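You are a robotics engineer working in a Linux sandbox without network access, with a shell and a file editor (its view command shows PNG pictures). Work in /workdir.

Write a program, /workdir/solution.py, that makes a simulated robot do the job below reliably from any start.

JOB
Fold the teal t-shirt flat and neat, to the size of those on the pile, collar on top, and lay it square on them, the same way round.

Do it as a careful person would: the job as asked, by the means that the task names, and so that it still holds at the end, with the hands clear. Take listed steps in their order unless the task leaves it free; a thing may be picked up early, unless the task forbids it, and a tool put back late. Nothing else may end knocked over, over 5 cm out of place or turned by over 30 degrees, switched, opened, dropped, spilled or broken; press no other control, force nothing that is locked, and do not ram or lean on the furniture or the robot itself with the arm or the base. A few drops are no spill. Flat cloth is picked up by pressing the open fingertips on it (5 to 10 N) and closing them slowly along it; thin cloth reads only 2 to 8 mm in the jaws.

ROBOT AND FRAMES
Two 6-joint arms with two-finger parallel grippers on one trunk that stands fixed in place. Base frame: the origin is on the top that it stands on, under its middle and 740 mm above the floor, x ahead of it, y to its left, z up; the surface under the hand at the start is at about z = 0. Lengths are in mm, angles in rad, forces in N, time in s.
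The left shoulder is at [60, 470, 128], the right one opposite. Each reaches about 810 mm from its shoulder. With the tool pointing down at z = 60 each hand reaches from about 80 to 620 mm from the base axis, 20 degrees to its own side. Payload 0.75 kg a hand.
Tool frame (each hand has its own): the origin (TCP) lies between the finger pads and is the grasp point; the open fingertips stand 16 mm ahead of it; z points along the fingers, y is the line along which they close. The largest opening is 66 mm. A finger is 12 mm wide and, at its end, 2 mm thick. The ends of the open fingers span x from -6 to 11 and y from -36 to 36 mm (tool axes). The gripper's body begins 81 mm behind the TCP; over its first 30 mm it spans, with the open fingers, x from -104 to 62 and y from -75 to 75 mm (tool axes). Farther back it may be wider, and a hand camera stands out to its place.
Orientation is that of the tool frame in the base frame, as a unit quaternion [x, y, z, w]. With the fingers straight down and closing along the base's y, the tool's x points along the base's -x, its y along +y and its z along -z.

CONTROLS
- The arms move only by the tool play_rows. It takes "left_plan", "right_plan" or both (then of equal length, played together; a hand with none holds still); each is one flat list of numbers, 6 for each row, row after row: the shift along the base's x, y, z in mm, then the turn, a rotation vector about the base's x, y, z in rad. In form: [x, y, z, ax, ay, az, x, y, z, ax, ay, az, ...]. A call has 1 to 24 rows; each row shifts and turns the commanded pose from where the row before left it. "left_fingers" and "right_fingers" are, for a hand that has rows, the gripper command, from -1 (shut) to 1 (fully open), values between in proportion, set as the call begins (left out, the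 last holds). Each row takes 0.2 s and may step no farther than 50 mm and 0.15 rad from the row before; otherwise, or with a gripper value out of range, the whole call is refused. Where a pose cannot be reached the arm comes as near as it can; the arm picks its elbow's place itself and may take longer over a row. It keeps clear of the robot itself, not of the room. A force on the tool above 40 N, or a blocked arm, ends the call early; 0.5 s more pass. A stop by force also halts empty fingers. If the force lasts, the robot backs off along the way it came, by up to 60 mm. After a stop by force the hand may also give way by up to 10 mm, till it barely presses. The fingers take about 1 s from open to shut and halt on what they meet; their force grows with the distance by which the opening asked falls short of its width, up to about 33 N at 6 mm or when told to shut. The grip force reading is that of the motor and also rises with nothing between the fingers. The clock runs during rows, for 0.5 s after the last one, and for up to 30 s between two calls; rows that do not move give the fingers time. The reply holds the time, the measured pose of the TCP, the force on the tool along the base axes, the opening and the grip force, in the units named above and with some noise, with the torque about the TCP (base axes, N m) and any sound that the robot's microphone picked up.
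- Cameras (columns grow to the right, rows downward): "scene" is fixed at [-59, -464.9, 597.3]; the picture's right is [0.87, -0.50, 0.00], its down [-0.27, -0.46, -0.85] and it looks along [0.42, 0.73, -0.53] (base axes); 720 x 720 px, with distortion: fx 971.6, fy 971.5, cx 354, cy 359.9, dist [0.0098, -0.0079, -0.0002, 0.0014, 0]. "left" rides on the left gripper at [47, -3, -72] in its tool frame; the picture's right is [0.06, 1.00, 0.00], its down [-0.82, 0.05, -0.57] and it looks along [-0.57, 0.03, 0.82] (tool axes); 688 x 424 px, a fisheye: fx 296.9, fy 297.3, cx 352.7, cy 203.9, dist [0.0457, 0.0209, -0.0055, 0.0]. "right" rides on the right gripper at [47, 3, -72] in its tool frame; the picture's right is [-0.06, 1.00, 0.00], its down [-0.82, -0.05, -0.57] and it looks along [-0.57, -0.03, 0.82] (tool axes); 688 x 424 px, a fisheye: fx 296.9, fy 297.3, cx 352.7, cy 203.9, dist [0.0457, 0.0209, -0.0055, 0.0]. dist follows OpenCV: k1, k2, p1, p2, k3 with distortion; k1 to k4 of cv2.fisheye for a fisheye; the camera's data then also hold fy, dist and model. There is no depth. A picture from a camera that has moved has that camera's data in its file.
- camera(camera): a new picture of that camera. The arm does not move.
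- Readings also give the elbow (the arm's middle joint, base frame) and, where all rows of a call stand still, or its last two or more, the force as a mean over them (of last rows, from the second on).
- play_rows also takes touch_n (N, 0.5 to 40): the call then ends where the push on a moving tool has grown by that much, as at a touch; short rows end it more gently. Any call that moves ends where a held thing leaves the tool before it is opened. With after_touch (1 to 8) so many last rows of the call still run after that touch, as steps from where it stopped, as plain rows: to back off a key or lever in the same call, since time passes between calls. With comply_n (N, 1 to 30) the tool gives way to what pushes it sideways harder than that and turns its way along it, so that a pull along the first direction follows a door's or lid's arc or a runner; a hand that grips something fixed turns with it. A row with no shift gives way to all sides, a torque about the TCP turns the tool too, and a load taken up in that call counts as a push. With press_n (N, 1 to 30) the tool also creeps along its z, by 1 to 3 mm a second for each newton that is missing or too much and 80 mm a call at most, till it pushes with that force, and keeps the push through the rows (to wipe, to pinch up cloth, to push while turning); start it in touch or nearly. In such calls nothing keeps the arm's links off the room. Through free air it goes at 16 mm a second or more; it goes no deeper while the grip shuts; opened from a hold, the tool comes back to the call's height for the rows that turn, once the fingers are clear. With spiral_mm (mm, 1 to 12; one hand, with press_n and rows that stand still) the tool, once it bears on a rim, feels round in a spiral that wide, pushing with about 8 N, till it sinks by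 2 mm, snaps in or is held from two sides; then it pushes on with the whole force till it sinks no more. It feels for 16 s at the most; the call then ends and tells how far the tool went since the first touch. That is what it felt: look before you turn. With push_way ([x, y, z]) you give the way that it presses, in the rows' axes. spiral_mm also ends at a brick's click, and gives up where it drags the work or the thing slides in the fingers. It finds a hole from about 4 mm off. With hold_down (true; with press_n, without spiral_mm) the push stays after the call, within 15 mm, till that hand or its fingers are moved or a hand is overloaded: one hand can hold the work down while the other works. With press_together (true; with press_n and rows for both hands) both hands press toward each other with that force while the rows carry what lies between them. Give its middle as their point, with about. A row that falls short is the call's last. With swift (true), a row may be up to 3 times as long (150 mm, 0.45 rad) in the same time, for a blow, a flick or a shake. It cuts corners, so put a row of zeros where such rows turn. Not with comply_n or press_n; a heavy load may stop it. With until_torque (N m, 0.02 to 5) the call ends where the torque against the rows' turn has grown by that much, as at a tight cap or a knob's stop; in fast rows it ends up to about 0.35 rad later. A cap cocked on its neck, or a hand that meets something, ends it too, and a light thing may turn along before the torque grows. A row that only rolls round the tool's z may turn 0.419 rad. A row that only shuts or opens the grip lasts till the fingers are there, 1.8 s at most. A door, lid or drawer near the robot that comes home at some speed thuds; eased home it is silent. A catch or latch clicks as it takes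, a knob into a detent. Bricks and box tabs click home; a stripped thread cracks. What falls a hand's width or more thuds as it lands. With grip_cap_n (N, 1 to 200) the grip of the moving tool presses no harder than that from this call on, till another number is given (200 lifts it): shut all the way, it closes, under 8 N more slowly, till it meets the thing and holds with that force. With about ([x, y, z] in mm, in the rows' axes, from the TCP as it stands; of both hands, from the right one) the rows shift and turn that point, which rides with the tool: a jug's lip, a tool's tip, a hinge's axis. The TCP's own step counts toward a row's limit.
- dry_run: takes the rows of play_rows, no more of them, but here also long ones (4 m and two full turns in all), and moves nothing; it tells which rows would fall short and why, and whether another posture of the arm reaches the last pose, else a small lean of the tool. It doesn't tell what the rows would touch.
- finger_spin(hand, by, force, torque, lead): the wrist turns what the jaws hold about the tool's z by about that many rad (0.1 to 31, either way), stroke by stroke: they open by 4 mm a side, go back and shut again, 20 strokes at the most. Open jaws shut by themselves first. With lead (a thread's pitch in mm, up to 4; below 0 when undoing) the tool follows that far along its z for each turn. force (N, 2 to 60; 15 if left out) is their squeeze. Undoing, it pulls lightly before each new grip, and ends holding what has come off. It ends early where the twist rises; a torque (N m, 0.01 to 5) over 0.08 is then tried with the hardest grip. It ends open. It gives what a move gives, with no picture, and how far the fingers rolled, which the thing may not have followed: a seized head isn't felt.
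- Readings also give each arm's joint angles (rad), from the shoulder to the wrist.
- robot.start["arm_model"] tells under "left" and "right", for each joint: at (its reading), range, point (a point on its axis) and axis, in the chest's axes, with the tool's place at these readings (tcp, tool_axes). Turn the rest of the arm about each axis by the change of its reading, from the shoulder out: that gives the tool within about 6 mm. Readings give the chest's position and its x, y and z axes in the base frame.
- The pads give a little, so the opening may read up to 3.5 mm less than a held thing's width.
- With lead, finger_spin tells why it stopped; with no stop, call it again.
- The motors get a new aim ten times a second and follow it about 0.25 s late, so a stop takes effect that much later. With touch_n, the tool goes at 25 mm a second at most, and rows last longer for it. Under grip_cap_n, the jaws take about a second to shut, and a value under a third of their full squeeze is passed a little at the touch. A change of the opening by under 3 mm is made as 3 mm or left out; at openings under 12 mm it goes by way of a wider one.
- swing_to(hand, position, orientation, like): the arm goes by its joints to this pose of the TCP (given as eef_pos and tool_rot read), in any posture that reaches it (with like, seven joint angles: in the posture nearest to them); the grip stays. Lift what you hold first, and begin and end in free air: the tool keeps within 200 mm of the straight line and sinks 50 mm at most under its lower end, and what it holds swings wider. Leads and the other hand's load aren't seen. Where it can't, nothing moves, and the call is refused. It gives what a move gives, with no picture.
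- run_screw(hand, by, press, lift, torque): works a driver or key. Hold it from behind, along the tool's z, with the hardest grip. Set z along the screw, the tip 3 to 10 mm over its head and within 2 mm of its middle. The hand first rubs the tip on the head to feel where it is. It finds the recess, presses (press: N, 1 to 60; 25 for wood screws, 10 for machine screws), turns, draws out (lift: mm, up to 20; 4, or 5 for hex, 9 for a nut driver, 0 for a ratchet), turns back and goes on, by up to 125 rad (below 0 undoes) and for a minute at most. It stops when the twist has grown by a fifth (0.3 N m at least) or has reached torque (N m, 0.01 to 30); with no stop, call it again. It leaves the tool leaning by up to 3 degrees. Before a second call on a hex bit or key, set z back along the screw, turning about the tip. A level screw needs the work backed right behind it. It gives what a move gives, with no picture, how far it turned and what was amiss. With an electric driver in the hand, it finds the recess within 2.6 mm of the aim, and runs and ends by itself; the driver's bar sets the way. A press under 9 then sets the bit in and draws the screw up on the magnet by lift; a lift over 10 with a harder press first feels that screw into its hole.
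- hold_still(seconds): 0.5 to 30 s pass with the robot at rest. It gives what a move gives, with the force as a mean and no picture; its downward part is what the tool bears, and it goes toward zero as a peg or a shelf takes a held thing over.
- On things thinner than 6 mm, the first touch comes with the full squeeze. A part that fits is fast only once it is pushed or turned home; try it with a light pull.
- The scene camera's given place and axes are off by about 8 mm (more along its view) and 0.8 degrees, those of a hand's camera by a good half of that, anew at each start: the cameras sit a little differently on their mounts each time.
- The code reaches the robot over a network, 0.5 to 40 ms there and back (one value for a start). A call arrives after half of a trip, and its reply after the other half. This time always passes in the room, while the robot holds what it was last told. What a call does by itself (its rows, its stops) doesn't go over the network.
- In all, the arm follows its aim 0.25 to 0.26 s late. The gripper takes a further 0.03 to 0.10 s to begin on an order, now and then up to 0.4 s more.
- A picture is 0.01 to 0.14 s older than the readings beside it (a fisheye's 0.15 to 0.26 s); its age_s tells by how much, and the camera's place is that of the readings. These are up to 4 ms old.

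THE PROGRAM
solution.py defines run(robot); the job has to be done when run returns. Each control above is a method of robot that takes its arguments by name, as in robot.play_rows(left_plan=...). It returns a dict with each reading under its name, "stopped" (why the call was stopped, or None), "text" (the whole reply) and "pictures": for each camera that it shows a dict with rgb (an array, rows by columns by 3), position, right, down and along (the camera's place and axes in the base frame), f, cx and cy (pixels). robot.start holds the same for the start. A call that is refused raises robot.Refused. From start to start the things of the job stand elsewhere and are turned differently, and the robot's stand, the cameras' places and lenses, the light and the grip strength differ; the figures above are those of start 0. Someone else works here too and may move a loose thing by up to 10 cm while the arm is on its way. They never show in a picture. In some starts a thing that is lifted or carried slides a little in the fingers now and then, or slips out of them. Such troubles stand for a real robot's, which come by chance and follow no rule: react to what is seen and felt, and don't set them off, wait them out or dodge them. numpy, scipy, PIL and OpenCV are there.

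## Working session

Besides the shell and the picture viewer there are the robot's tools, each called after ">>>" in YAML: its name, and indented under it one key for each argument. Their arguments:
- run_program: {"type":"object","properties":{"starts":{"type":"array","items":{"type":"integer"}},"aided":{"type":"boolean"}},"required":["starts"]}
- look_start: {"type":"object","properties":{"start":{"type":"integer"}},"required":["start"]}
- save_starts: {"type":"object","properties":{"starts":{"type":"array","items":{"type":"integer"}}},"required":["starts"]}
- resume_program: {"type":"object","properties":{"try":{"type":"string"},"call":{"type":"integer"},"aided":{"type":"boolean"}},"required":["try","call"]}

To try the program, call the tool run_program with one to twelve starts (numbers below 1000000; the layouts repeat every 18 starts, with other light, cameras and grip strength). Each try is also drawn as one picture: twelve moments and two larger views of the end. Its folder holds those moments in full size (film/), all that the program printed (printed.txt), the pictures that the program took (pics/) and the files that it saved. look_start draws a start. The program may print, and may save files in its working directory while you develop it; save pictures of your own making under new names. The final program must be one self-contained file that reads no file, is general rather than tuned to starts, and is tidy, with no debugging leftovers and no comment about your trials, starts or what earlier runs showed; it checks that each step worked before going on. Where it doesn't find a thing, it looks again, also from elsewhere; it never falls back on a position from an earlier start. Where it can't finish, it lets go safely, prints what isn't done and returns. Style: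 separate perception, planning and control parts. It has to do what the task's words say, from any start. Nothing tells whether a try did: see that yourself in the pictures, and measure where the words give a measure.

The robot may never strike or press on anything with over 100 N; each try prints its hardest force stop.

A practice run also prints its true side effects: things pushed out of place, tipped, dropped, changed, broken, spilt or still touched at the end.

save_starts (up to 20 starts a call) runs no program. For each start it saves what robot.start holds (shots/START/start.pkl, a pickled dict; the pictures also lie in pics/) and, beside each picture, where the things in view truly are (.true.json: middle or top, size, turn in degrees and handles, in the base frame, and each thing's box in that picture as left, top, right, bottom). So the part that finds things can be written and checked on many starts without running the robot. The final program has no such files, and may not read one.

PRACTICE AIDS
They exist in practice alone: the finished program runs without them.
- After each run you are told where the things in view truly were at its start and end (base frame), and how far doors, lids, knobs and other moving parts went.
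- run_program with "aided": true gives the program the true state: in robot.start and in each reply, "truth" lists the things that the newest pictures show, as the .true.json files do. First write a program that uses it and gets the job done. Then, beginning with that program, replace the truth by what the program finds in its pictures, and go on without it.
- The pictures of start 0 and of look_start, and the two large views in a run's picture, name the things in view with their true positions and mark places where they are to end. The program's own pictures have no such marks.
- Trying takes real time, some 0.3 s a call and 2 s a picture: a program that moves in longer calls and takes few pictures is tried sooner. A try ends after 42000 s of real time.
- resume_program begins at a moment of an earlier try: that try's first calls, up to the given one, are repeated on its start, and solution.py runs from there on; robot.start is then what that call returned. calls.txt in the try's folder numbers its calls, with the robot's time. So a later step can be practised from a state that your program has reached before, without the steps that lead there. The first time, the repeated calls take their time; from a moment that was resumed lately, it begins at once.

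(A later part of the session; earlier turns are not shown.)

View /workdir/tmp/scenes0.jpg

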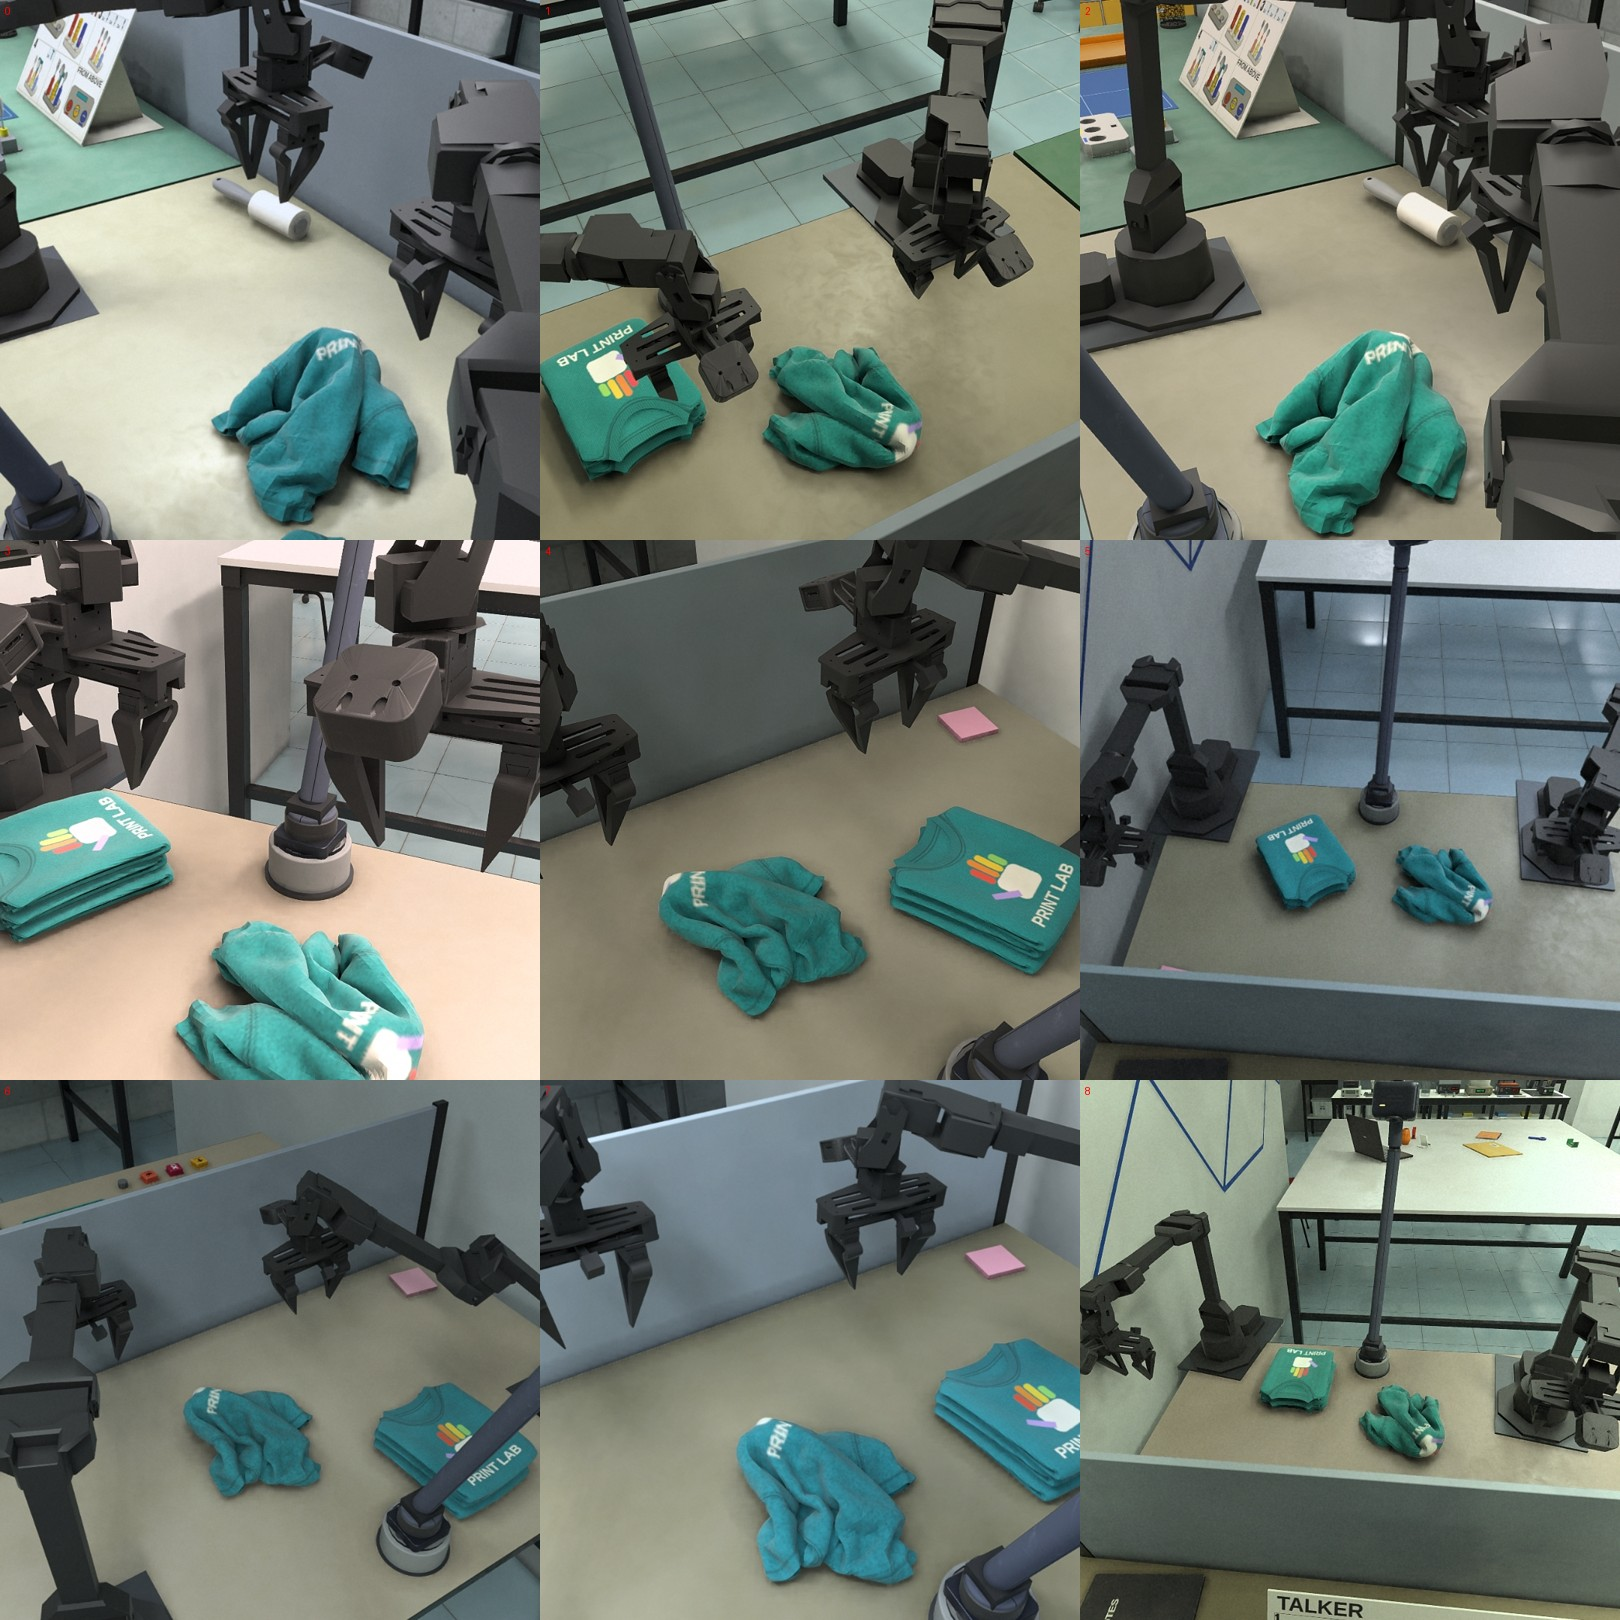

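View /workdir/tmp/scenes1.jpg

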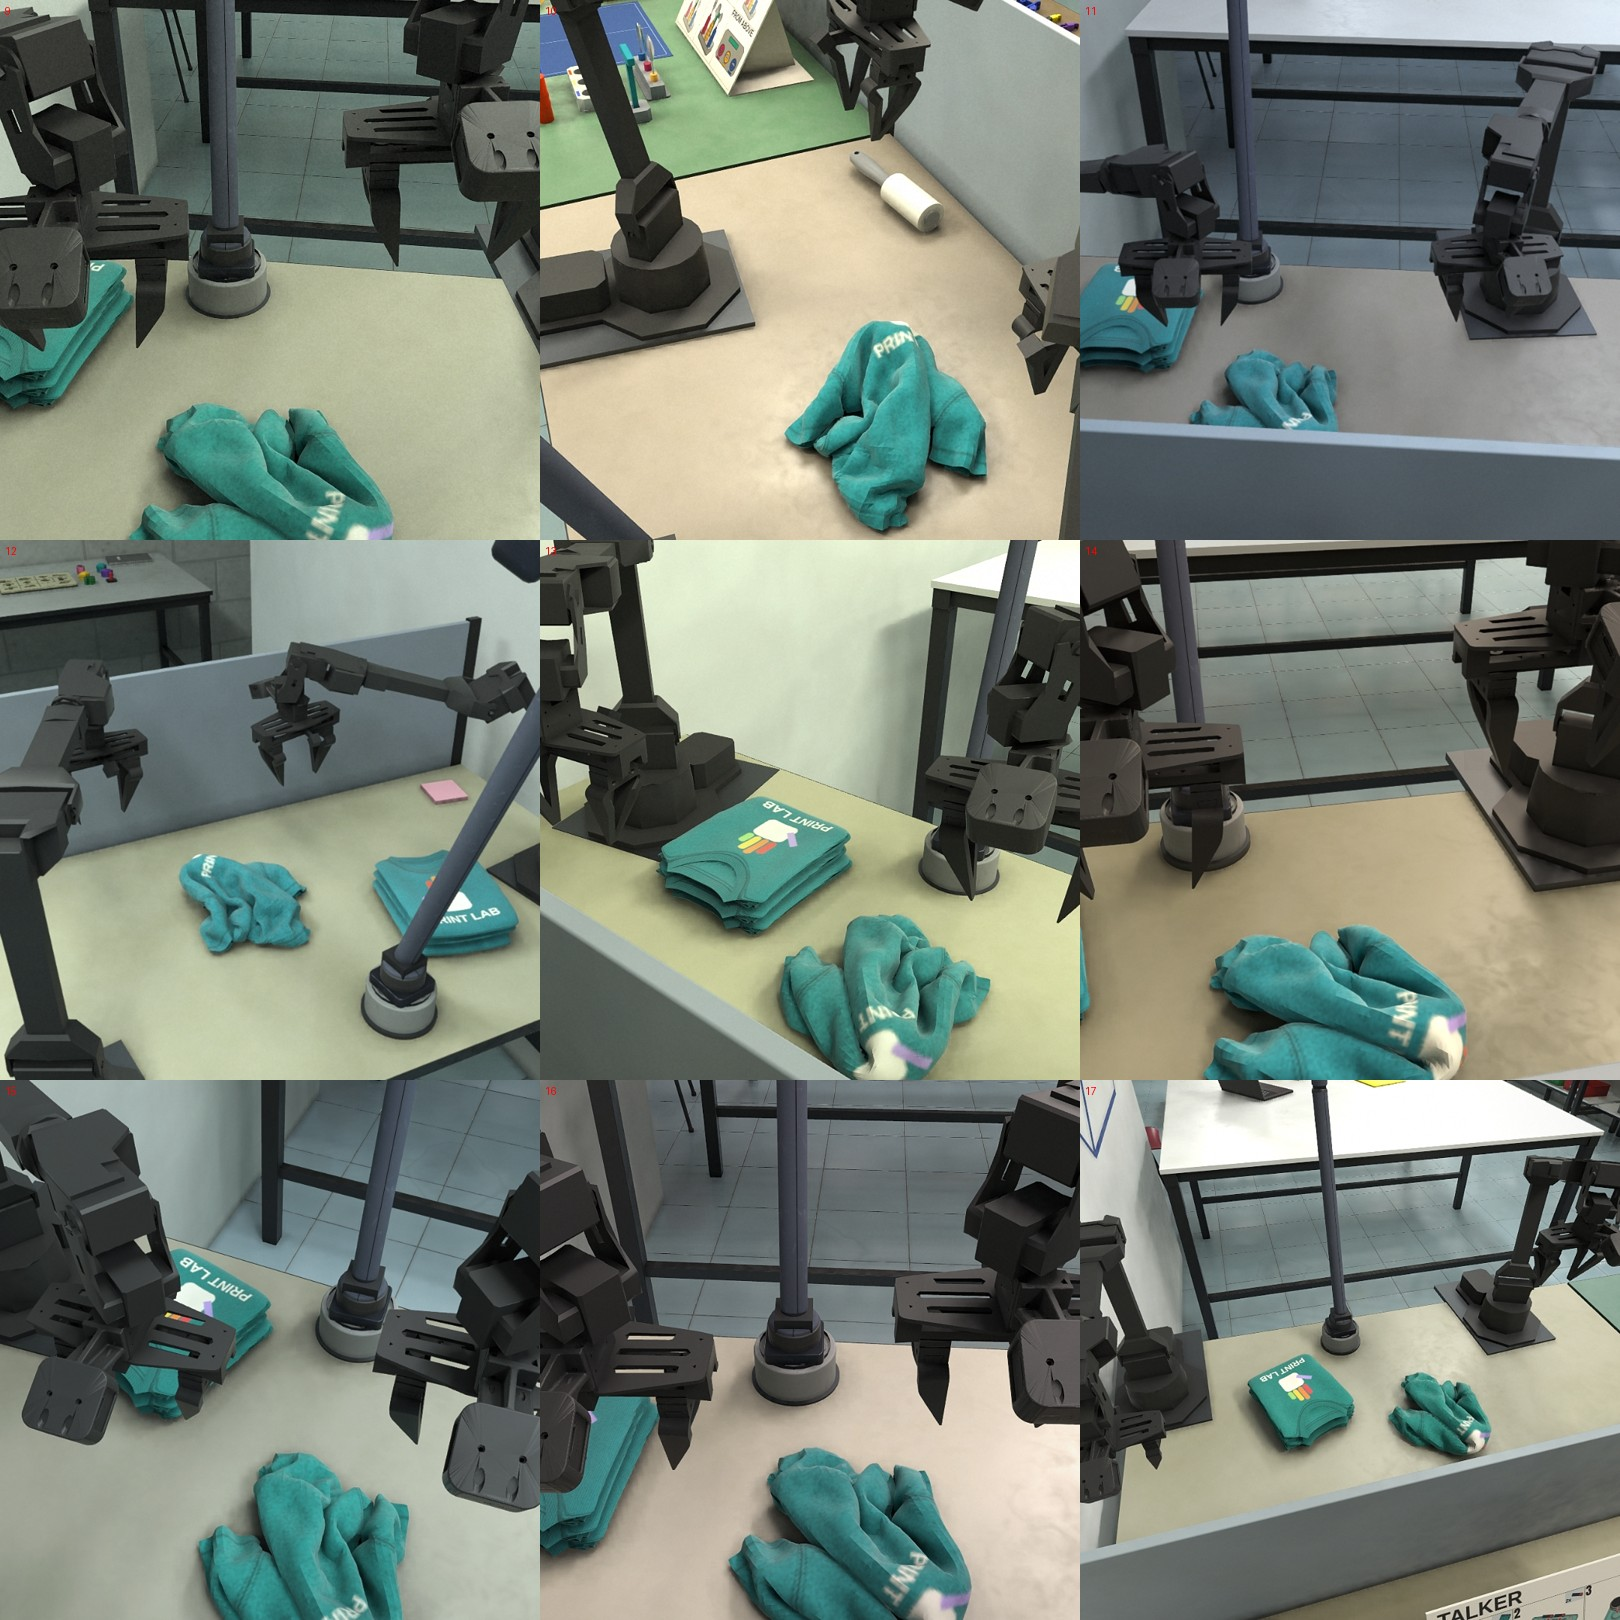

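```bash
cd /workdir; python3 -c "
import json,pickle
for s in range(18):
    seen={}
    for c in ['scene','left','right']:
        for t in json.load(open(f'shots/{s}/pics/000_{c}.true.json'))['things']:
            seen[(t['name'],tuple(t['centre']))]=t
    print('---',s, pickle.load(open(f'shots/{s}/start.pkl','rb'))['pictures']['scene']['position'])
    for t in seen.values():
        t.pop('box',None)
        print('  ',json.dumps(t).replace('.0',''))
"
```

```text
--- 0 [ -59.  -464.9  597.3]
   {"name": "teal t-shirt", "centre": [312, 22, 24], "corners": [[367, -72, 4], [411, 88, 34], [201, 86, 11], [201, -67, 6]], "top_z": 69, "own_corners": [[281, 36, 1], [272, 12, 1], [329, -67, 1], [214, 90, 1]], "lies_open": 0.25, "neck": [322, 68, 1]}
   {"name": "folded teal t-shirt", "centre": [137, -228, 49], "corners": [[55, -335, 48], [253, -284, 54], [188, -110, 56], [6, -204, 49]], "top_z": 60}
   {"name": "folded teal t-shirt", "centre": [143, -226, 29], "corners": [[64, -335, 30], [260, -281, 33], [191, -108, 36], [13, -205, 31]], "top_z": 39}
   {"name": "folded teal t-shirt", "centre": [135, -223, 9], "corners": [[52, -327, 11], [248, -282, 16], [188, -108, 17], [7, -196, 12]], "top_z": 19}
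   {"name": "lint roller", "centre": [503, 508, 25], "size": [217, 51, 51], "yaw": -78, "tilt": 0, "foot_top_z": [0, 51], "handles": [[492, 563, 25]]}
--- 1 [ 830.5 -258.3  917. ]
   {"name": "teal t-shirt", "centre": [338, 93, 20], "corners": [[353, -15, 0], [456, 116, 29], [262, 196, 7], [202, 54, 2]], "top_z": 65, "own_corners": [[315, 118, -3], [298, 100, -3], [320, 5, -4], [275, 194, -4]], "lies_open": 0.25, "neck": [366, 133, -3]}
   {"name": "folded teal t-shirt", "centre": [158, -179, 44], "corners": [[48, -258, 44], [253, -267, 50], [241, -81, 51], [39, -119, 45]], "top_z": 55}
   {"name": "folded teal t-shirt", "centre": [164, -180, 24], "corners": [[56, -261, 26], [260, -266, 29], [245, -80, 31], [44, -121, 27]], "top_z": 35}
   {"name": "folded teal t-shirt", "centre": [157, -175, 5], "corners": [[46, -250, 7], [249, -265, 12], [242, -79, 13], [41, -111, 8]], "top_z": 15}
   {"name": "lint roller", "centre": [554, 510, 21], "size": [217, 51, 51], "yaw": -86, "tilt": 0, "foot_top_z": [-5, 47], "handles": [[550, 567, 21]]}
--- 2 [  -4.4 -428.9  585.3]
   {"name": "teal t-shirt", "centre": [220, 99, 19], "corners": [[265, -11, 0], [308, 180, 28], [101, 146, 5], [124, -5, 0]], "top_z": 64, "own_corners": [[187, 108, -5], [182, 83, -5], [250, 14, -5], [113, 152, -5]], "lies_open": 0.25, "neck": [223, 147, -5]}
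   {"name": "folded teal t-shirt", "centre": [119, -206, 43], "corners": [[37, -313, 42], [235, -262, 49], [169, -87, 50], [-13, -182, 44]], "top_z": 54}
   {"name": "folded teal t-shirt", "centre": [125, -204, 23], "corners": [[45, -313, 24], [242, -258, 28], [173, -85, 30], [-7, -183, 25]], "top_z": 33}
   {"name": "folded teal t-shirt", "centre": [117, -201, 3], "corners": [[33, -306, 5], [230, -260, 10], [203, -102, 9], [-13, -174, 6]], "top_z": 13}
   {"name": "lint roller", "centre": [466, 535, 19], "size": [217, 51, 51], "yaw": -76, "tilt": 0, "foot_top_z": [-6, 45], "handles": [[452, 590, 19]]}
--- 3 [669.1 311.4 529.8]
   {"name": "teal t-shirt", "centre": [220, 106, 19], "corners": [[158, -22, 1], [291, 4, 3], [281, 208, 29], [92, 116, 6]], "top_z": 64, "own_corners": [[186, 105, -4], [188, 80, -4], [274, 33, -5], [102, 125, -5]], "lies_open": 0.25, "neck": [209, 152, -4]}
   {"name": "folded teal t-shirt", "centre": [153, -257, 43], "corners": [[196, -379, 49], [273, -209, 50], [77, -147, 44], [19, -274, 43]], "top_z": 54}
   {"name": "folded teal t-shirt", "centre": [159, -260, 23], "corners": [[203, -381, 28], [277, -210, 30], [81, -152, 26], [25, -281, 25]], "top_z": 34}
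   {"name": "folded teal t-shirt", "centre": [155, -252, 4], "corners": [[194, -374, 10], [275, -208, 11], [83, -141, 7], [22, -267, 6]], "top_z": 14}
   {"name": "lint roller", "centre": [439, 562, 20], "size": [217, 51, 51], "yaw": -75, "tilt": 0, "foot_top_z": [-6, 45], "handles": [[425, 616, 20]]}
--- 4 [-126.1  371.8  703.7]
   {"name": "teal t-shirt", "centre": [330, 46, 23], "corners": [[375, -53, 2], [430, 111, 28], [228, 123, 9], [210, -29, 4]], "top_z": 68, "own_corners": [[301, 64, -1], [290, 41, -1], [338, -44, -1], [241, 125, -1]], "lies_open": 0.25, "neck": [346, 91, -1]}
   {"name": "folded teal t-shirt", "centre": [182, -222, 47], "corners": [[91, -322, 46], [293, -289, 53], [244, -109, 54], [54, -187, 48]], "top_z": 58}
   {"name": "folded teal t-shirt", "centre": [188, -221, 27], "corners": [[99, -322, 29], [300, -286, 32], [247, -107, 34], [60, -188, 29]], "top_z": 37}
   {"name": "folded teal t-shirt", "centre": [181, -217, 7], "corners": [[88, -314, 9], [289, -287, 14], [276, -126, 13], [54, -179, 10]], "top_z": 17}
   {"name": "lint roller", "centre": [597, 482, 23], "size": [217, 51, 51], "yaw": -91, "tilt": 0, "foot_top_z": [-2, 49], "handles": [[598, 538, 23]]}
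--- 5 [ 973.1   52.  1156.8]
   {"name": "teal t-shirt", "centre": [225, 177, 17], "corners": [[135, 68, -2], [299, 96, -3], [300, 269, 22], [104, 218, 3]], "top_z": 62, "own_corners": [[192, 184, -6], [188, 159, -6], [261, 93, -7], [116, 224, -7]], "lies_open": 0.25, "neck": [226, 224, -7]}
   {"name": "sticky notes", "centre": [551, -374, -3], "size": [76, 76, 10], "yaw": -94, "tilt": 0, "foot_top_z": [-8, 2]}
   {"name": "lint roller", "centre": [471, 633, 18], "size": [217, 51, 51], "yaw": -77, "tilt": 0, "foot_top_z": [-8, 43], "handles": [[459, 688, 18]]}
   {"name": "folded teal t-shirt", "centre": [213, -156, 41], "corners": [[163, -282, 41], [340, -179, 47], [229, -29, 48], [80, -170, 42]], "top_z": 52}
   {"name": "folded teal t-shirt", "centre": [218, -153, 21], "corners": [[171, -280, 23], [346, -173, 26], [232, -26, 28], [86, -169, 23]], "top_z": 31}
   {"name": "folded teal t-shirt", "centre": [210, -153, 2], "corners": [[157, -276, 4], [335, -178, 8], [229, -26, 9], [78, -162, 5]], "top_z": 12}
--- 6 [-413.9  522.   949.8]
   {"name": "teal t-shirt", "centre": [305, 108, 24], "corners": [[332, 2, 4], [414, 154, 30], [217, 201, 11], [174, 54, 6]], "top_z": 69, "own_corners": [[279, 130, 1], [264, 109, 1], [297, 17, 0], [230, 200, 0]], "lies_open": 0.25, "neck": [327, 150, 1]}
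   {"name": "lint roller", "centre": [495, 583, 25], "size": [217, 51, 51], "yaw": -81, "tilt": 0, "foot_top_z": [-1, 51], "handles": [[486, 638, 25]]}
   {"name": "folded teal t-shirt", "centre": [103, -166, 48], "corners": [[-4, -248, 48], [201, -250, 54], [182, -64, 55], [-18, -109, 49]], "top_z": 59}
   {"name": "folded teal t-shirt", "centre": [109, -166, 28], "corners": [[4, -251, 30], [208, -248, 34], [186, -63, 35], [-13, -112, 31]], "top_z": 39}
   {"name": "folded teal t-shirt", "centre": [102, -161, 9], "corners": [[-6, -240, 11], [197, -247, 16], [183, -62, 17], [-16, -101, 12]], "top_z": 19}
--- 7 [-243.9  323.4  685.6]
   {"name": "teal t-shirt", "centre": [219, 73, 22], "corners": [[190, -47, 6], [337, 95, 31], [143, 175, 8], [83, 34, 3]], "top_z": 67, "own_corners": [[196, 98, -2], [179, 79, -2], [201, -16, -2], [156, 173, -2]], "lies_open": 0.25, "neck": [247, 112, -2]}
   {"name": "folded teal t-shirt", "centre": [202, -238, 46], "corners": [[101, -327, 45], [305, -316, 52], [275, -132, 53], [78, -190, 47]], "top_z": 57}
   {"name": "folded teal t-shirt", "centre": [208, -238, 26], "corners": [[109, -329, 27], [313, -314, 31], [279, -130, 33], [83, -192, 28]], "top_z": 36}
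   {"name": "folded teal t-shirt", "centre": [201, -233, 6], "corners": [[98, -320, 8], [301, -313, 13], [305, -153, 12], [79, -182, 9]], "top_z": 16}
   {"name": "lint roller", "centre": [472, 559, 22], "size": [217, 51, 51], "yaw": -78, "tilt": 0, "foot_top_z": [-3, 48], "handles": [[461, 614, 22]]}
--- 8 [900.1 179.4 801.6]
   {"name": "teal t-shirt", "centre": [205, 139, 19], "corners": [[256, 43, -1], [300, 211, 25], [97, 208, 6], [91, 55, 1]], "top_z": 64, "own_corners": [[174, 154, -4], [165, 131, -4], [219, 49, -5], [110, 211, -5]], "lies_open": 0.25, "neck": [217, 185, -4]}
   {"name": "sticky notes", "centre": [572, -338, -1], "size": [76, 76, 10], "yaw": -88, "tilt": 0, "foot_top_z": [-6, 4]}
   {"name": "lint roller", "centre": [379, 654, 20], "size": [217, 51, 51], "yaw": -71, "tilt": 0, "foot_top_z": [-6, 46], "handles": [[361, 707, 20]]}
   {"name": "folded teal t-shirt", "centre": [134, -185, 43], "corners": [[234, -267, 49], [211, -82, 50], [12, -131, 44], [29, -270, 43]], "top_z": 54}
   {"name": "folded teal t-shirt", "centre": [140, -185, 23], "corners": [[241, -265, 28], [215, -81, 30], [18, -133, 26], [37, -272, 25]], "top_z": 34}
   {"name": "folded teal t-shirt", "centre": [133, -180, 4], "corners": [[230, -264, 11], [212, -80, 12], [14, -123, 7], [27, -262, 6]], "top_z": 14}
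--- 9 [748.3  37.  569.4]
   {"name": "teal t-shirt", "centre": [335, 42, 25], "corners": [[231, -54, 6], [363, -78, 9], [429, 115, 34], [220, 99, 11]], "top_z": 70, "own_corners": [[303, 54, 1], [296, 30, 1], [359, -45, 1], [233, 103, 1]], "lies_open": 0.25, "neck": [342, 89, 1]}
   {"name": "folded teal t-shirt", "centre": [85, -235, 49], "corners": [[139, -353, 55], [200, -177, 56], [-1, -134, 50], [-46, -266, 49]], "top_z": 60}
   {"name": "folded teal t-shirt", "centre": [91, -238, 29], "corners": [[146, -355, 34], [204, -177, 36], [3, -138, 31], [-40, -271, 31]], "top_z": 39}
   {"name": "folded teal t-shirt", "centre": [87, -231, 9], "corners": [[137, -349, 16], [201, -175, 17], [4, -127, 13], [-45, -258, 11]], "top_z": 19}
--- 10 [  36.5 -343.1  682.7]
   {"name": "teal t-shirt", "centre": [285, 159, 17], "corners": [[224, 32, -1], [376, 99, -3], [335, 267, 23], [158, 170, 4]], "top_z": 62, "own_corners": [[251, 159, -6], [254, 133, -6], [340, 87, -6], [168, 179, -7]], "lies_open": 0.25, "neck": [274, 206, -6]}
   {"name": "folded teal t-shirt", "centre": [142, -214, 41], "corners": [[65, -325, 41], [261, -265, 47], [188, -94, 49], [10, -196, 42]], "top_z": 52}
   {"name": "folded teal t-shirt", "centre": [148, -212, 22], "corners": [[74, -325, 23], [268, -262, 27], [191, -91, 29], [16, -197, 24]], "top_z": 32}
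   {"name": "folded teal t-shirt", "centre": [140, -210, 2], "corners": [[61, -318, 4], [257, -264, 9], [188, -92, 10], [10, -188, 5]], "top_z": 12}
   {"name": "lint roller", "centre": [452, 598, 18], "size": [217, 51, 51], "yaw": -76, "tilt": 0, "foot_top_z": [-8, 44], "handles": [[438, 652, 18]]}
--- 11 [1054.5   86.   809.3]
   {"name": "teal t-shirt", "centre": [327, 42, 22], "corners": [[357, -63, 2], [435, 92, 28], [237, 133, 9], [198, -15, 4]], "top_z": 67, "own_corners": [[301, 64, -1], [286, 43, -1], [322, -48, -2], [250, 133, -2]], "lies_open": 0.25, "neck": [349, 85, -1]}
   {"name": "folded teal t-shirt", "centre": [103, -193, 46], "corners": [[175, -301, 52], [207, -117, 53], [2, -106, 47], [-22, -244, 46]], "top_z": 57}
   {"name": "folded teal t-shirt", "centre": [109, -195, 26], "corners": [[183, -301, 31], [211, -117, 33], [7, -110, 29], [-15, -248, 28]], "top_z": 37}
   {"name": "lint roller", "centre": [592, 510, 23], "size": [217, 51, 51], "yaw": -89, "tilt": 0, "foot_top_z": [-3, 48], "handles": [[591, 567, 23]]}
   {"name": "folded teal t-shirt", "centre": [104, -188, 7], "corners": [[172, -297, 13], [209, -115, 14], [6, -99, 10], [-22, -235, 9]], "top_z": 17}
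--- 12 [-528.1  566.2  798.3]
   {"name": "teal t-shirt", "centre": [327, 69, 19], "corners": [[311, -49, 1], [444, 95, 28], [248, 170, 6], [192, 27, 1]], "top_z": 64, "own_corners": [[304, 94, -4], [287, 75, -4], [311, -20, -5], [261, 168, -5]], "lies_open": 0.25, "neck": [354, 109, -4]}
   {"name": "folded teal t-shirt", "centre": [131, -211, 43], "corners": [[180, -331, 49], [247, -157, 50], [48, -106, 44], [-2, -237, 43]], "top_z": 54}
   {"name": "folded teal t-shirt", "centre": [136, -214, 23], "corners": [[188, -333, 28], [251, -157, 30], [52, -111, 26], [4, -243, 25]], "top_z": 34}
   {"name": "folded teal t-shirt", "centre": [132, -207, 4], "corners": [[178, -326, 11], [249, -155, 12], [54, -100, 7], [0, -229, 6]], "top_z": 14}
   {"name": "lint roller", "centre": [582, 495, 20], "size": [217, 51, 51], "yaw": -91, "tilt": 0, "foot_top_z": [-6, 46], "handles": [[583, 551, 20]]}
--- 13 [812.4 156.  568.3]
   {"name": "teal t-shirt", "centre": [286, -5, 24], "corners": [[310, -112, 4], [401, 27, 33], [202, 90, 11], [154, -55, 6]], "top_z": 69, "own_corners": [[261, 18, 1], [245, -2, 1], [275, -95, 0], [215, 90, 0]], "lies_open": 0.25, "neck": [310, 36, 1]}
   {"name": "folded teal t-shirt", "centre": [135, -244, 48], "corners": [[200, -356, 54], [243, -174, 55], [39, -151, 49], [7, -287, 48]], "top_z": 59}
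   {"name": "folded teal t-shirt", "centre": [141, -246, 28], "corners": [[14, -292, 30], [208, -356, 33], [247, -174, 35], [44, -155, 31]], "top_z": 39}
   {"name": "folded teal t-shirt", "centre": [136, -239, 9], "corners": [[197, -352, 16], [245, -173, 17], [44, -144, 12], [8, -279, 11]], "top_z": 19}
   {"name": "sticky notes", "centre": [394, -594, 4], "size": [76, 76, 10], "yaw": -110, "tilt": 0, "foot_top_z": [-1, 9]}
   {"name": "lint roller", "centre": [591, 396, 25], "size": [217, 51, 51], "yaw": -93, "tilt": 0, "foot_top_z": [-1, 51], "handles": [[594, 453, 25]]}
--- 14 [766.1  22.4 523.5]
   {"name": "teal t-shirt", "centre": [317, 104, 15], "corners": [[348, -16, 0], [409, 179, 25], [201, 158, 2], [215, 5, -3]], "top_z": 60, "own_corners": [[284, 115, -8], [278, 90, -8], [343, 17, -8], [213, 162, -9]], "lies_open": 0.25, "neck": [322, 151, -8]}
   {"name": "folded teal t-shirt", "centre": [186, -223, 39], "corners": [[83, -311, 39], [288, -302, 45], [260, -117, 47], [62, -173, 40]], "top_z": 50}
   {"name": "folded teal t-shirt", "centre": [192, -222, 20], "corners": [[91, -313, 21], [295, -300, 25], [263, -116, 27], [68, -175, 22]], "top_z": 30}
   {"name": "folded teal t-shirt", "centre": [185, -218, 0], "corners": [[81, -303, 2], [284, -299, 7], [261, -115, 8], [64, -165, 3]], "top_z": 10}
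   {"name": "lint roller", "centre": [533, 557, 16], "size": [217, 51, 51], "yaw": -83, "tilt": 0, "foot_top_z": [-10, 42], "handles": [[526, 613, 16]]}
--- 15 [629.1  74.3 701.5]
   {"name": "teal t-shirt", "centre": [342, 35, 22], "corners": [[387, -64, 2], [449, 90, 32], [240, 112, 9], [222, -40, 4]], "top_z": 67, "own_corners": [[313, 53, -1], [302, 30, -1], [350, -55, -2], [253, 114, -2]], "lies_open": 0.25, "neck": [358, 80, -1]}
   {"name": "folded teal t-shirt", "centre": [95, -226, 46], "corners": [[143, -346, 52], [212, -173, 53], [14, -120, 47], [-38, -249, 46]], "top_z": 57}
   {"name": "folded teal t-shirt", "centre": [100, -229, 26], "corners": [[150, -348, 31], [216, -174, 33], [18, -124, 29], [-32, -255, 28]], "top_z": 37}
   {"name": "folded teal t-shirt", "centre": [97, -221, 7], "corners": [[140, -342, 13], [214, -172, 14], [19, -114, 10], [-36, -241, 9]], "top_z": 17}
--- 16 [676.5  30.3 619.6]
   {"name": "teal t-shirt", "centre": [266, 68, 23], "corners": [[312, -31, 3], [365, 134, 28], [162, 143, 9], [147, -10, 4]], "top_z": 68, "own_corners": [[236, 85, -1], [225, 62, -1], [275, -22, -1], [175, 145, -1]], "lies_open": 0.25, "neck": [280, 113, -1]}
   {"name": "folded teal t-shirt", "centre": [154, -261, 47], "corners": [[226, -369, 53], [257, -185, 54], [52, -175, 48], [29, -313, 47]], "top_z": 58}
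   {"name": "folded teal t-shirt", "centre": [160, -263, 27], "corners": [[234, -369, 32], [261, -185, 34], [57, -179, 29], [36, -317, 29]], "top_z": 37}
   {"name": "folded teal t-shirt", "centre": [154, -257, 7], "corners": [[223, -365, 14], [279, -214, 13], [56, -168, 11], [29, -305, 10]], "top_z": 17}
   {"name": "lint roller", "centre": [551, 468, 24], "size": [217, 51, 51], "yaw": -86, "tilt": 0, "foot_top_z": [-2, 49], "handles": [[547, 525, 24]]}
--- 17 [ 832.1 -263.6  807. ]
   {"name": "teal t-shirt", "centre": [322, 146, 19], "corners": [[326, 37, -1], [438, 169, 25], [255, 255, 6], [182, 119, 1]], "top_z": 64, "own_corners": [[301, 173, -4], [282, 156, -4], [295, 59, -4], [267, 252, -4]], "lies_open": 0.25, "neck": [352, 182, -4]}
   {"name": "sticky notes", "centre": [475, -445, 0], "size": [76, 76, 10], "yaw": -102, "tilt": 0, "foot_top_z": [-5, 5]}
   {"name": "notebook", "centre": [697, -406, 1], "size": [155, 210, 13], "yaw": -178, "tilt": 0, "foot_top_z": [-5, 8]}
   {"name": "folded teal t-shirt", "centre": [192, -158, 44], "corners": [[103, -261, 43], [305, -221, 49], [249, -43, 51], [62, -127, 45]], "top_z": 54}
   {"name": "folded teal t-shirt", "centre": [198, -157, 24], "corners": [[112, -261, 25], [312, -218, 29], [253, -41, 31], [68, -129, 26]], "top_z": 34}
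   {"name": "folded teal t-shirt", "centre": [190, -154, 4], "corners": [[100, -253, 6], [300, -220, 11], [250, -41, 12], [62, -119, 7]], "top_z": 14}
   {"name": "lint roller", "centre": [526, 564, 20], "size": [217, 51, 51], "yaw": -85, "tilt": 0, "foot_top_z": [-5, 46], "handles": [[521, 620, 20]]}
```

```bash
mkdir -p /workdir/dev; cd /workdir/dev; cat > lib0.py <<'EOF'
import math, time, pickle
import numpy as np, cv2
from scipy.spatial.transform import Rotation as Rot, Slerp

HANDS = ('left', 'right')
DOWN = Rot.from_quat([0, 1, 0, 0])

def orient(yaw=0.0, lean=0.0, toward=0.0):
    """tool down, turned by yaw about z, then its fingers leaned by lean toward the heading toward (degrees)"""
    t = math.radians(toward)
    axis = np.array([math.sin(t), -math.cos(t), 0.0])
    return Rot.from_rotvec(axis * math.radians(lean)) * Rot.from_euler('z', yaw, degrees=True) * DOWN

class Arms:
    def __init__(self, robot):
        self.robot = robot
        self.last = robot.start
        self.cmd = {}
        self.sync()
        self.n = 0
    def sync(self, hands=HANDS):
        for h in hands:
            self.cmd[h] = (self.pos(h), self.rot(h))
    def pos(self, h): return np.array(self.last[h + '_eef_pos'], float)
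    def rot(self, h): return Rot.from_quat(self.last[h + '_tool_rot'])
    def force(self, h): return np.array(self.last[h + '_force'], float)
    def gap(self, h): return self.last[h + '_finger_gap']
    def report(self, tag=''):
        s = f"{tag} t={self.last['t']} wall={time.time()%10000:.1f} stop={self.last['stopped']}"
        for h in HANDS:
            e = (self.rot(h) * self.cmd[h][1].inv()).as_rotvec(degrees=True)
            s += f"\n   {h[0]} p={np.round(self.pos(h),1)} err={np.round(self.pos(h)-self.cmd[h][0],1)} re={np.round(e,1)} F={self.force(h)} gap={self.gap(h)} gf={self.last[h+'_finger_force']}"
        print(s)
    def path(self, ways, step=40.0, turn=0.13, fingers=None, wait=0, **kw):
        """ways: list of dict hand -> (pos, rot or None)"""
        hands = sorted({h for w in ways for h in w})
        cur = {h: self.cmd[h] for h in hands}
        rows = {h: [] for h in hands}
        for w in ways:
            n = 1
            d = {}
            for h in hands:
                p, r = w.get(h, cur[h])
                p = cur[h][0] if p is None else np.array(p, float)
                r = cur[h][1] if r is None else r
                d[h] = np.r_[p - cur[h][0], (r * cur[h][1].inv()).as_rotvec()]
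                n = max(n, math.ceil(np.linalg.norm(d[h][:3]) / step), math.ceil(np.linalg.norm(d[h][3:]) / turn))
                cur[h] = (p, r)
            for h in hands:
                rows[h] += [d[h] / n] * n
        for h in hands:
            rows[h] += [np.zeros(6)] * wait
        N = len(rows[hands[0]])
        for i in range(0, N, 24):
            args = {h + '_plan': [float(v) for r in rows[h][i:i + 24] for v in r] for h in hands}
            for h, f in (fingers or {}).items():
                args[h + '_fingers'] = f
            self.last = self.robot.play_rows(**args, **kw)
            if self.last['stopped']:
                self.sync(hands)
                return self.last
        self.cmd.update(cur)
        return self.last
    def go(self, left=None, right=None, **kw):
        return self.path([{h: v for h, v in (('left', left), ('right', right)) if v is not None}], **kw)
    def grip(self, rows=1, **kw):
        f = {h: kw.pop(h) for h in HANDS if h in kw}
        return self.path([{h: (None, None) for h in f}], fingers=f, wait=rows - 1, **kw)
    def shot(self, cam, name=None):
        r = self.robot.camera(camera=cam)
        p = r['pictures'][cam]
        self.n += 1
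        if name:
            pickle.dump(dict(pic=p, reply={k: v for k, v in r.items() if k != 'pictures'}), open(f'{name}.pkl', 'wb'))
        return p
EOF
cat > e1.py <<'EOF'
def run(robot):
    A = Arms(robot)
    A.report('start')
    A.go(left=([300, 200, 330], orient(0, 35, 180)), right=([180, -230, 330], orient(0, 35, 180))); A.report('look')
    print(A.last['text']); print(A.last.keys(), list(A.last['pictures']))
    A.shot('left', 'a_left'); A.report('shot'); A.shot('right', 'a_right'); A.report('shot')
    A.go(left=([290, 30, 150], orient(0, 35, 180)), right=([110, -230, 150], orient(0, 35, 180))); A.report('look2')
    A.shot('left', 'b_left'); A.shot('right', 'b_right'); A.shot('scene', 'b_scene'); A.report('shot')
    A.go(left=([350, 250, 60], orient()), right=([400, -230, 60], orient())); A.report('above')
    A.go(left=([350, 250, -20], None), touch_n=5); A.report('touch'); print(A.last['text'])
    A.go(right=([400, -230, -20], None), touch_n=5); A.report('touch'); print(A.last['text'])
    A.go(left=([350, 250, 100], orient()), right=([400, -230, 100], orient())); A.report('above')
    r = robot.dry_run(left_plan=[-200., -380., -40., 0, 0, 0]); print(r['text'])
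    r = robot.hold_still(seconds=10); A.last = r; A.report('hold')
EOF
cat lib0.py e1.py > ../solution.py
```

```text
(no output)
```

>>> run_program:
  starts: [0]
  aided: true

```text
start 0: the program ran to its end; ended at 22 s after 13 calls; force stops 0; side effects: none; picture: runs/003_start0/film.png
truly, at the start (base frame, mm): teal t-shirt middle [312.0, 22.0, 24.0], its own corners (two of the hem, then the upper outer ends) [[281.0, 36.0, 1.0], [272.0, 12.0, 1.0], [329.0, -67.0, 1.0], [214.0, 90.0, 1.0]], the middle of its top edge [322.0, 68.0, 1.0], 25% lying open; folded teal t-shirt middle [137.0, -228.0, 49.0]; folded teal t-shirt middle [143.0, -226.0, 29.0]; folded teal t-shirt middle [135.0, -223.0, 9.0]; lint roller middle [503.0, 508.0, 25.0], turned -78.0 degrees
truly, at the end (base frame, mm): teal t-shirt middle [312.0, 23.0, 23.0], its own corners (two of the hem, then the upper outer ends) [[281.0, 36.0, 1.0], [272.0, 12.0, 1.0], [329.0, -67.0, 1.0], [214.0, 90.0, 1.0]], the middle of its top edge [322.0, 68.0, 1.0], 26% lying open; folded teal t-shirt middle [143.0, -226.0, 29.0]; folded teal t-shirt middle [137.0, -228.0, 49.0]; folded teal t-shirt middle [135.0, -223.0, 9.0]; lint roller middle [503.0, 508.0, 25.0], turned -78.0 degrees; sticky notes middle [565.0, -501.0, 5.0], turned -95.0 degrees
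6]
right_finger_gap: 65.9
right_finger_force: 0.1
right_joint angles: [0.642, 0.368, 0.0, 1.709, -0.079, 0.972, 0.684]
right_elbow: [191.0, -372.1, 386.0]
left joints allow a turn about the tool's z of: [3.84, -2.094]
chest position: [-0.0, 0.1, 128.1]
chest axes: [[1.0, 0.0, 0.0], [0.0, 1.0, 0.0], [0.0, 0.0, 1.0]]
stopped in row 1 (left hand): the force on the tool changed by as much as was asked; the commanded pose now lies on the row's line, as far along as the tool got
touch t=9.9 wall=3569.1 stop=stopped in row 1 (right hand): the force on the tool changed by as much as was asked; the commanded pose now lies on the row's line, as far along as the tool got
   l p=[352.4 235.5  18. ] err=[0. 0. 0.] re=[ 0.   0.  -0.1] F=[-1.1  0.9  1. ] gap=65.9 gf=0.1
   r p=[ 425.1 -213.    16.9] err=[0. 0. 0.] re=[0. 0. 0.] F=[-0.4 -2.   0.5] gap=65.9 gf=0.0
t: 9.9
left_eef_pos: [352.4, 235.5, 18.0]
left_tool_rot: [0.003, 0.995, 0.0, 0.099]
left_force: [-1.1, 0.9, 1.0]
left_wrist_torque: [-0.06, -0.02, 0.01]
left_finger_gap: 65.9
left_finger_force: 0.1
left_joint angles: [0.747, 0.201, 0.0, 2.084, -0.202, 0.721, 0.883]
left_elbow: [147.1, 390.0, 410.0]
right_eef_pos: [425.1, -213.0, 16.9]
right_tool_rot: [0.003, 0.998, 0.004, 0.061]
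right_force: [-0.4, -2.0, 0.5]
right_wrist_torque: [0.21, -0.16, 0.0]
right_finger_gap: 65.9
right_finger_force: 0.0
right_joint angles: [0.644, 0.412, 0.0, 1.738, -0.086, 0.89, 0.696]
right_elbow: [200.1, -365.0, 379.1]
right joints allow a turn about the tool's z of: [2.269, -3.665]
chest position: [-0.0, 0.1, 128.1]
chest axes: [[1.0, 0.0, 0.0001], [0.0, 1.0, 0.0], [-0.0001, 0.0, 1.0]]
stopped in row 1 (right hand): the force on the tool changed by as much as was asked; the commanded pose now lies on the row's line, as far along as the tool got
above t=11.2 wall=3570.3 stop=None
   l p=[347.8 251.3  91.5] err=[-2.2  1.3 -8.5] re=[0.5 0.7 0. ] F=[-0.6 -0.6 -3.6] gap=65.9 gf=0.1
   r p=[ 396.7 -230.5   91.4] err=[-3.3 -0.5 -8.6] re=[-0.8  1.1  0.3] F=[ 1.   0.7 -3.9] gap=65.9 gf=0.0
left hand would fall short: row 1 (row 1: the arm is stretched; short by 20.0 mm and 0.0 rad; no clear posture reaches the last pose from here; it does with the tool turned by [-0.524, 0.0, 0.0] rad about the base axes)
hold t=21.8 wall=3574.4 stop=None
   l p=[348.2 251.   92.5] err=[-1.8  1.  -7.5] re=[ 0.3  0.7 -0.1] F=[-1.2  0.1 -3. ] gap=65.9 gf=0.0
   r p=[ 396.7 -230.5   91.5] err=[-3.3 -0.5 -8.5] re=[-0.8  1.1  0.3] F=[ 1.3  2.  -3.5] gap=65.9 gf=0.1
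```

```bash
cd /workdir; ls -R runs/003_start0; head -c 4500 runs/003_start0/printed.txt; cat runs/003_start0/calls.txt | cut -c1-200
```

```text
runs/003_start0:
a_left.pkl
a_right.pkl
b_left.pkl
b_right.pkl
b_scene.pkl
calls.txt
film
film.png
pics
printed.txt
solution.py

runs/003_start0/film:
00_0s.png
01_0s.png
02_4s.png
03_4s.png
04_4s.png
05_10s.png
06_10s.png
07_22s.png
08_22s.png
09_22s.png
10_22s.png
11_22s.png

runs/003_start0/pics:
000_left.json
000_left.png
000_right.json
000_right.png
000_scene.json
000_scene.png
002_left.json
002_left.png
003_right.json
003_right.png
005_left.json
005_left.png
006_right.json
006_right.png
007_scene.json
007_scene.png
start t=0.0 wall=3553.4 stop=None
   l p=[317.2 155.  262.7] err=[0. 0. 0.] re=[0. 0. 0.] F=[ 0.  -0.9 -0.2] gap=65.9 gf=0.0
   r p=[ 322.1 -142.4  227.6] err=[0. 0. 0.] re=[0. 0. 0.] F=[-0.7 -0.4  0. ] gap=65.9 gf=0.0
look t=1.4 wall=3555.0 stop=None
   l p=[305.5 185.2 309. ] err=[  5.5 -14.8 -21. ] re=[  0.1 -11.7   0.2] F=[-5.9  5.6 -6.1] gap=65.9 gf=0.0
   r p=[ 211.9 -210.2  310.4] err=[ 31.9  19.8 -19.6] re=[-0.1 -7.1 -0.1] F=[4.  4.9 2.2] gap=65.9 gf=0.0
t: 1.4
left_eef_pos: [305.5, 185.2, 309.0]
left_tool_rot: [-0.002, 0.979, 0.0, -0.202]
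left_force: [-5.9, 5.6, -6.1]
left_wrist_torque: [-0.09, -0.12, 0.09]
left_finger_gap: 65.9
left_finger_force: 0.0
left_joint angles: [0.721, 0.309, 0.0, 0.934, 0.325, 2.187, 0.873]
left_elbow: [170.9, 371.9, 395.9]
left hand out of reach, approached as far as the arm can: row 4 (row 4: joint 5 at its end (1 is at the shoulder); short by 11.0 mm and 0.07 rad)
right_eef_pos: [211.9, -210.2, 310.4]
right_tool_rot: [0.001, 0.97, -0.001, -0.241]
right_force: [4.0, 4.9, 2.2]
right_wrist_torque: [0.08, -0.17, -0.07]
right_finger_gap: 65.9
right_finger_force: 0.0
right_joint angles: [0.815, 0.014, 0.0, 1.356, 0.401, 2.086, 0.96]
right_elbow: [104.0, -424.0, 427.0]
left joints allow a turn about the tool's z of: [3.84, -2.094]
right joints allow a turn about the tool's z of: [2.094, -4.014]
chest position: [-0.0, 0.1, 128.1]
chest axes: [[1.0, 0.0, 0.0], [0.0, 1.0, 0.0], [0.0, 0.0, 1.0]]
dict_keys(['stopped', 'text', 't', 'left_eef_pos', 'left_tool_rot', 'left_force', 'left_wrist_torque', 'left_finger_gap', 'left_finger_force', 'left_joint angles', 'left_elbow', 'left hand out of reach, approached as far as the arm can', 'right_eef_pos', 'right_tool_rot', 'right_force', 'right_wrist_torque', 'right_finger_gap', 'right_finger_force', 'right_joint angles', 'right_elbow', "left joints allow a turn about the tool's z of", "right joints allow a turn about the tool's z of", 'chest position', 'chest axes', 'truth', 'pictures']) []
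shot t=1.4 wall=3556.0 stop=None
   l p=[305.5 185.2 309. ] err=[  5.5 -14.8 -21. ] re=[  0.1 -11.7   0.2] F=[-5.9  5.6 -6.1] gap=65.9 gf=0.0
   r p=[ 211.9 -210.2  310.4] err=[ 31.9  19.8 -19.6] re=[-0.1 -7.1 -0.1] F=[4.  4.9 2.2] gap=65.9 gf=0.0
shot t=1.4 wall=3556.8 stop=None
   l p=[305.5 185.2 309. ] err=[  5.5 -14.8 -21. ] re=[  0.1 -11.7   0.2] F=[-5.9  5.6 -6.1] gap=65.9 gf=0.0
   r p=[ 211.9 -210.2  310.4] err=[ 31.9  19.8 -19.6] re=[-0.1 -7.1 -0.1] F=[4.  4.9 2.2] gap=65.9 gf=0.0
look2 t=3.4 wall=3557.7 stop=None
   l p=[294.5  19.8 126.8] err=[  4.5 -10.2 -23.2] re=[  0.8 -11.5  -0.1] F=[-5.   8.3 -2.1] gap=65.9 gf=0.0
   r p=[ 137.9 -213.1  137.9] err=[ 27.9  16.9 -12.1] re=[ 0.1 -7.5 -0.4] F=[-0.7 -0.4  2.5] gap=65.9 gf=0.0
shot t=3.4 wall=3560.5 stop=None
   l p=[294.5  19.8 126.8] err=[  4.5 -10.2 -23.2] re=[  0.8 -11.5  -0.1] F=[-5.   8.3 -2.1] gap=65.9 gf=0.0
   r p=[ 137.9 -213.1  137.9] err=[ 27.9  16.9 -12.1] re=[ 0.1 -7.5 -0.4] F=[-0.7 -0.4  2.5] gap=65.9 gf=0.0
above t=5.7 wall=3566.1 stop=None
   l p=[352.5 235.2  38.8] err=[  2.5 -14.8 -21.2] re=[  0.5 -10.4  -0.1] F=[ 3.8 -4.  -0.9] gap=65.9 gf=0.1
   r p=[ 422.7 -214.3   42.7] err=[ 22.7  15.7 -17.3] re=[ 0.2 -6.4 -0.2] F=[-4.1 -2.6  0.8] gap=65.9 gf=0.1
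touch t=7.7 wall=3568.0 stop=stopped in row 1 (left hand): the force on the tool changed by as much as was asked; the commanded pose now lies on the row's line, as far along as the tool got
   l p=[352.4 235.5  18. ] err=[0. 0. 0.] re=[0. 0. 0.] F=[-2.2  1.2 -0.1] gap=65.9 gf=0.1
   r p=[ 423.6 -213.9   42.7] err=[ 23.6  16.1 -17.3] re=[ 0.3 -6.5 -0.1] F=[1.7 1.8 0.1] gap=65.9 gf=0.1
t: 7.7
left_eef_pos: [352.4, 235.5, 18.0]
left_tool_rot: [0.002, 0.995, 0.0, 0.099]
left_force: [-2.2, 1.2, -0.1]
left_wrist_torque: [-0.09, -0.14, -0.06]
left_finger_gap: 65.9
left_finger_force: 0.1
left_joint angles: [0.747, 0.201, 0.0, 2.084, -0.202, 0.721, 0.887]
left_elbow: [147.1, 390.0, 410.0]
right_eef_pos: [423.6, -213.9, 42.7]
right_tool_rot: [0.001, 0.998, 0.003, 0.057]
right_force: [1.7, 1.8, 0.1]
right_wrist_torque: [-0.04, 0.13, -0.06]
right_finger_gap: 65.9
right_finger_force: 0.1
right_joint angles: [0.642, 0.368, 0.0, 1.709, -0.079, 0.972, 0.684]
right_elbow: [191.0, -372.1, 386.0]
left joints allow a turn about the tool's z of: [3.84, -2.094]
chest position: [-0.0, 0.1, 128.1]
chest axes: [[1.0, 0.0, 0.0], [0.0, 1.0, 0.0], [0.0, 0.0, 1.0]]
stopped in row 1 (left hand): the force on the tool changed by as much as was asked; the commanded p1 1.4 s play_rows
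2 1.5 s camera
3 1.5 s camera
4 3.4 s play_rows
5 3.5 s camera
6 3.5 s camera
7 3.5 s camera
8 5.7 s play_rows
9 7.7 s play_rows
10 9.9 s play_rows
11 11.2 s play_rows
12 11.3 s dry_run
13 21.8 s hold_still
```

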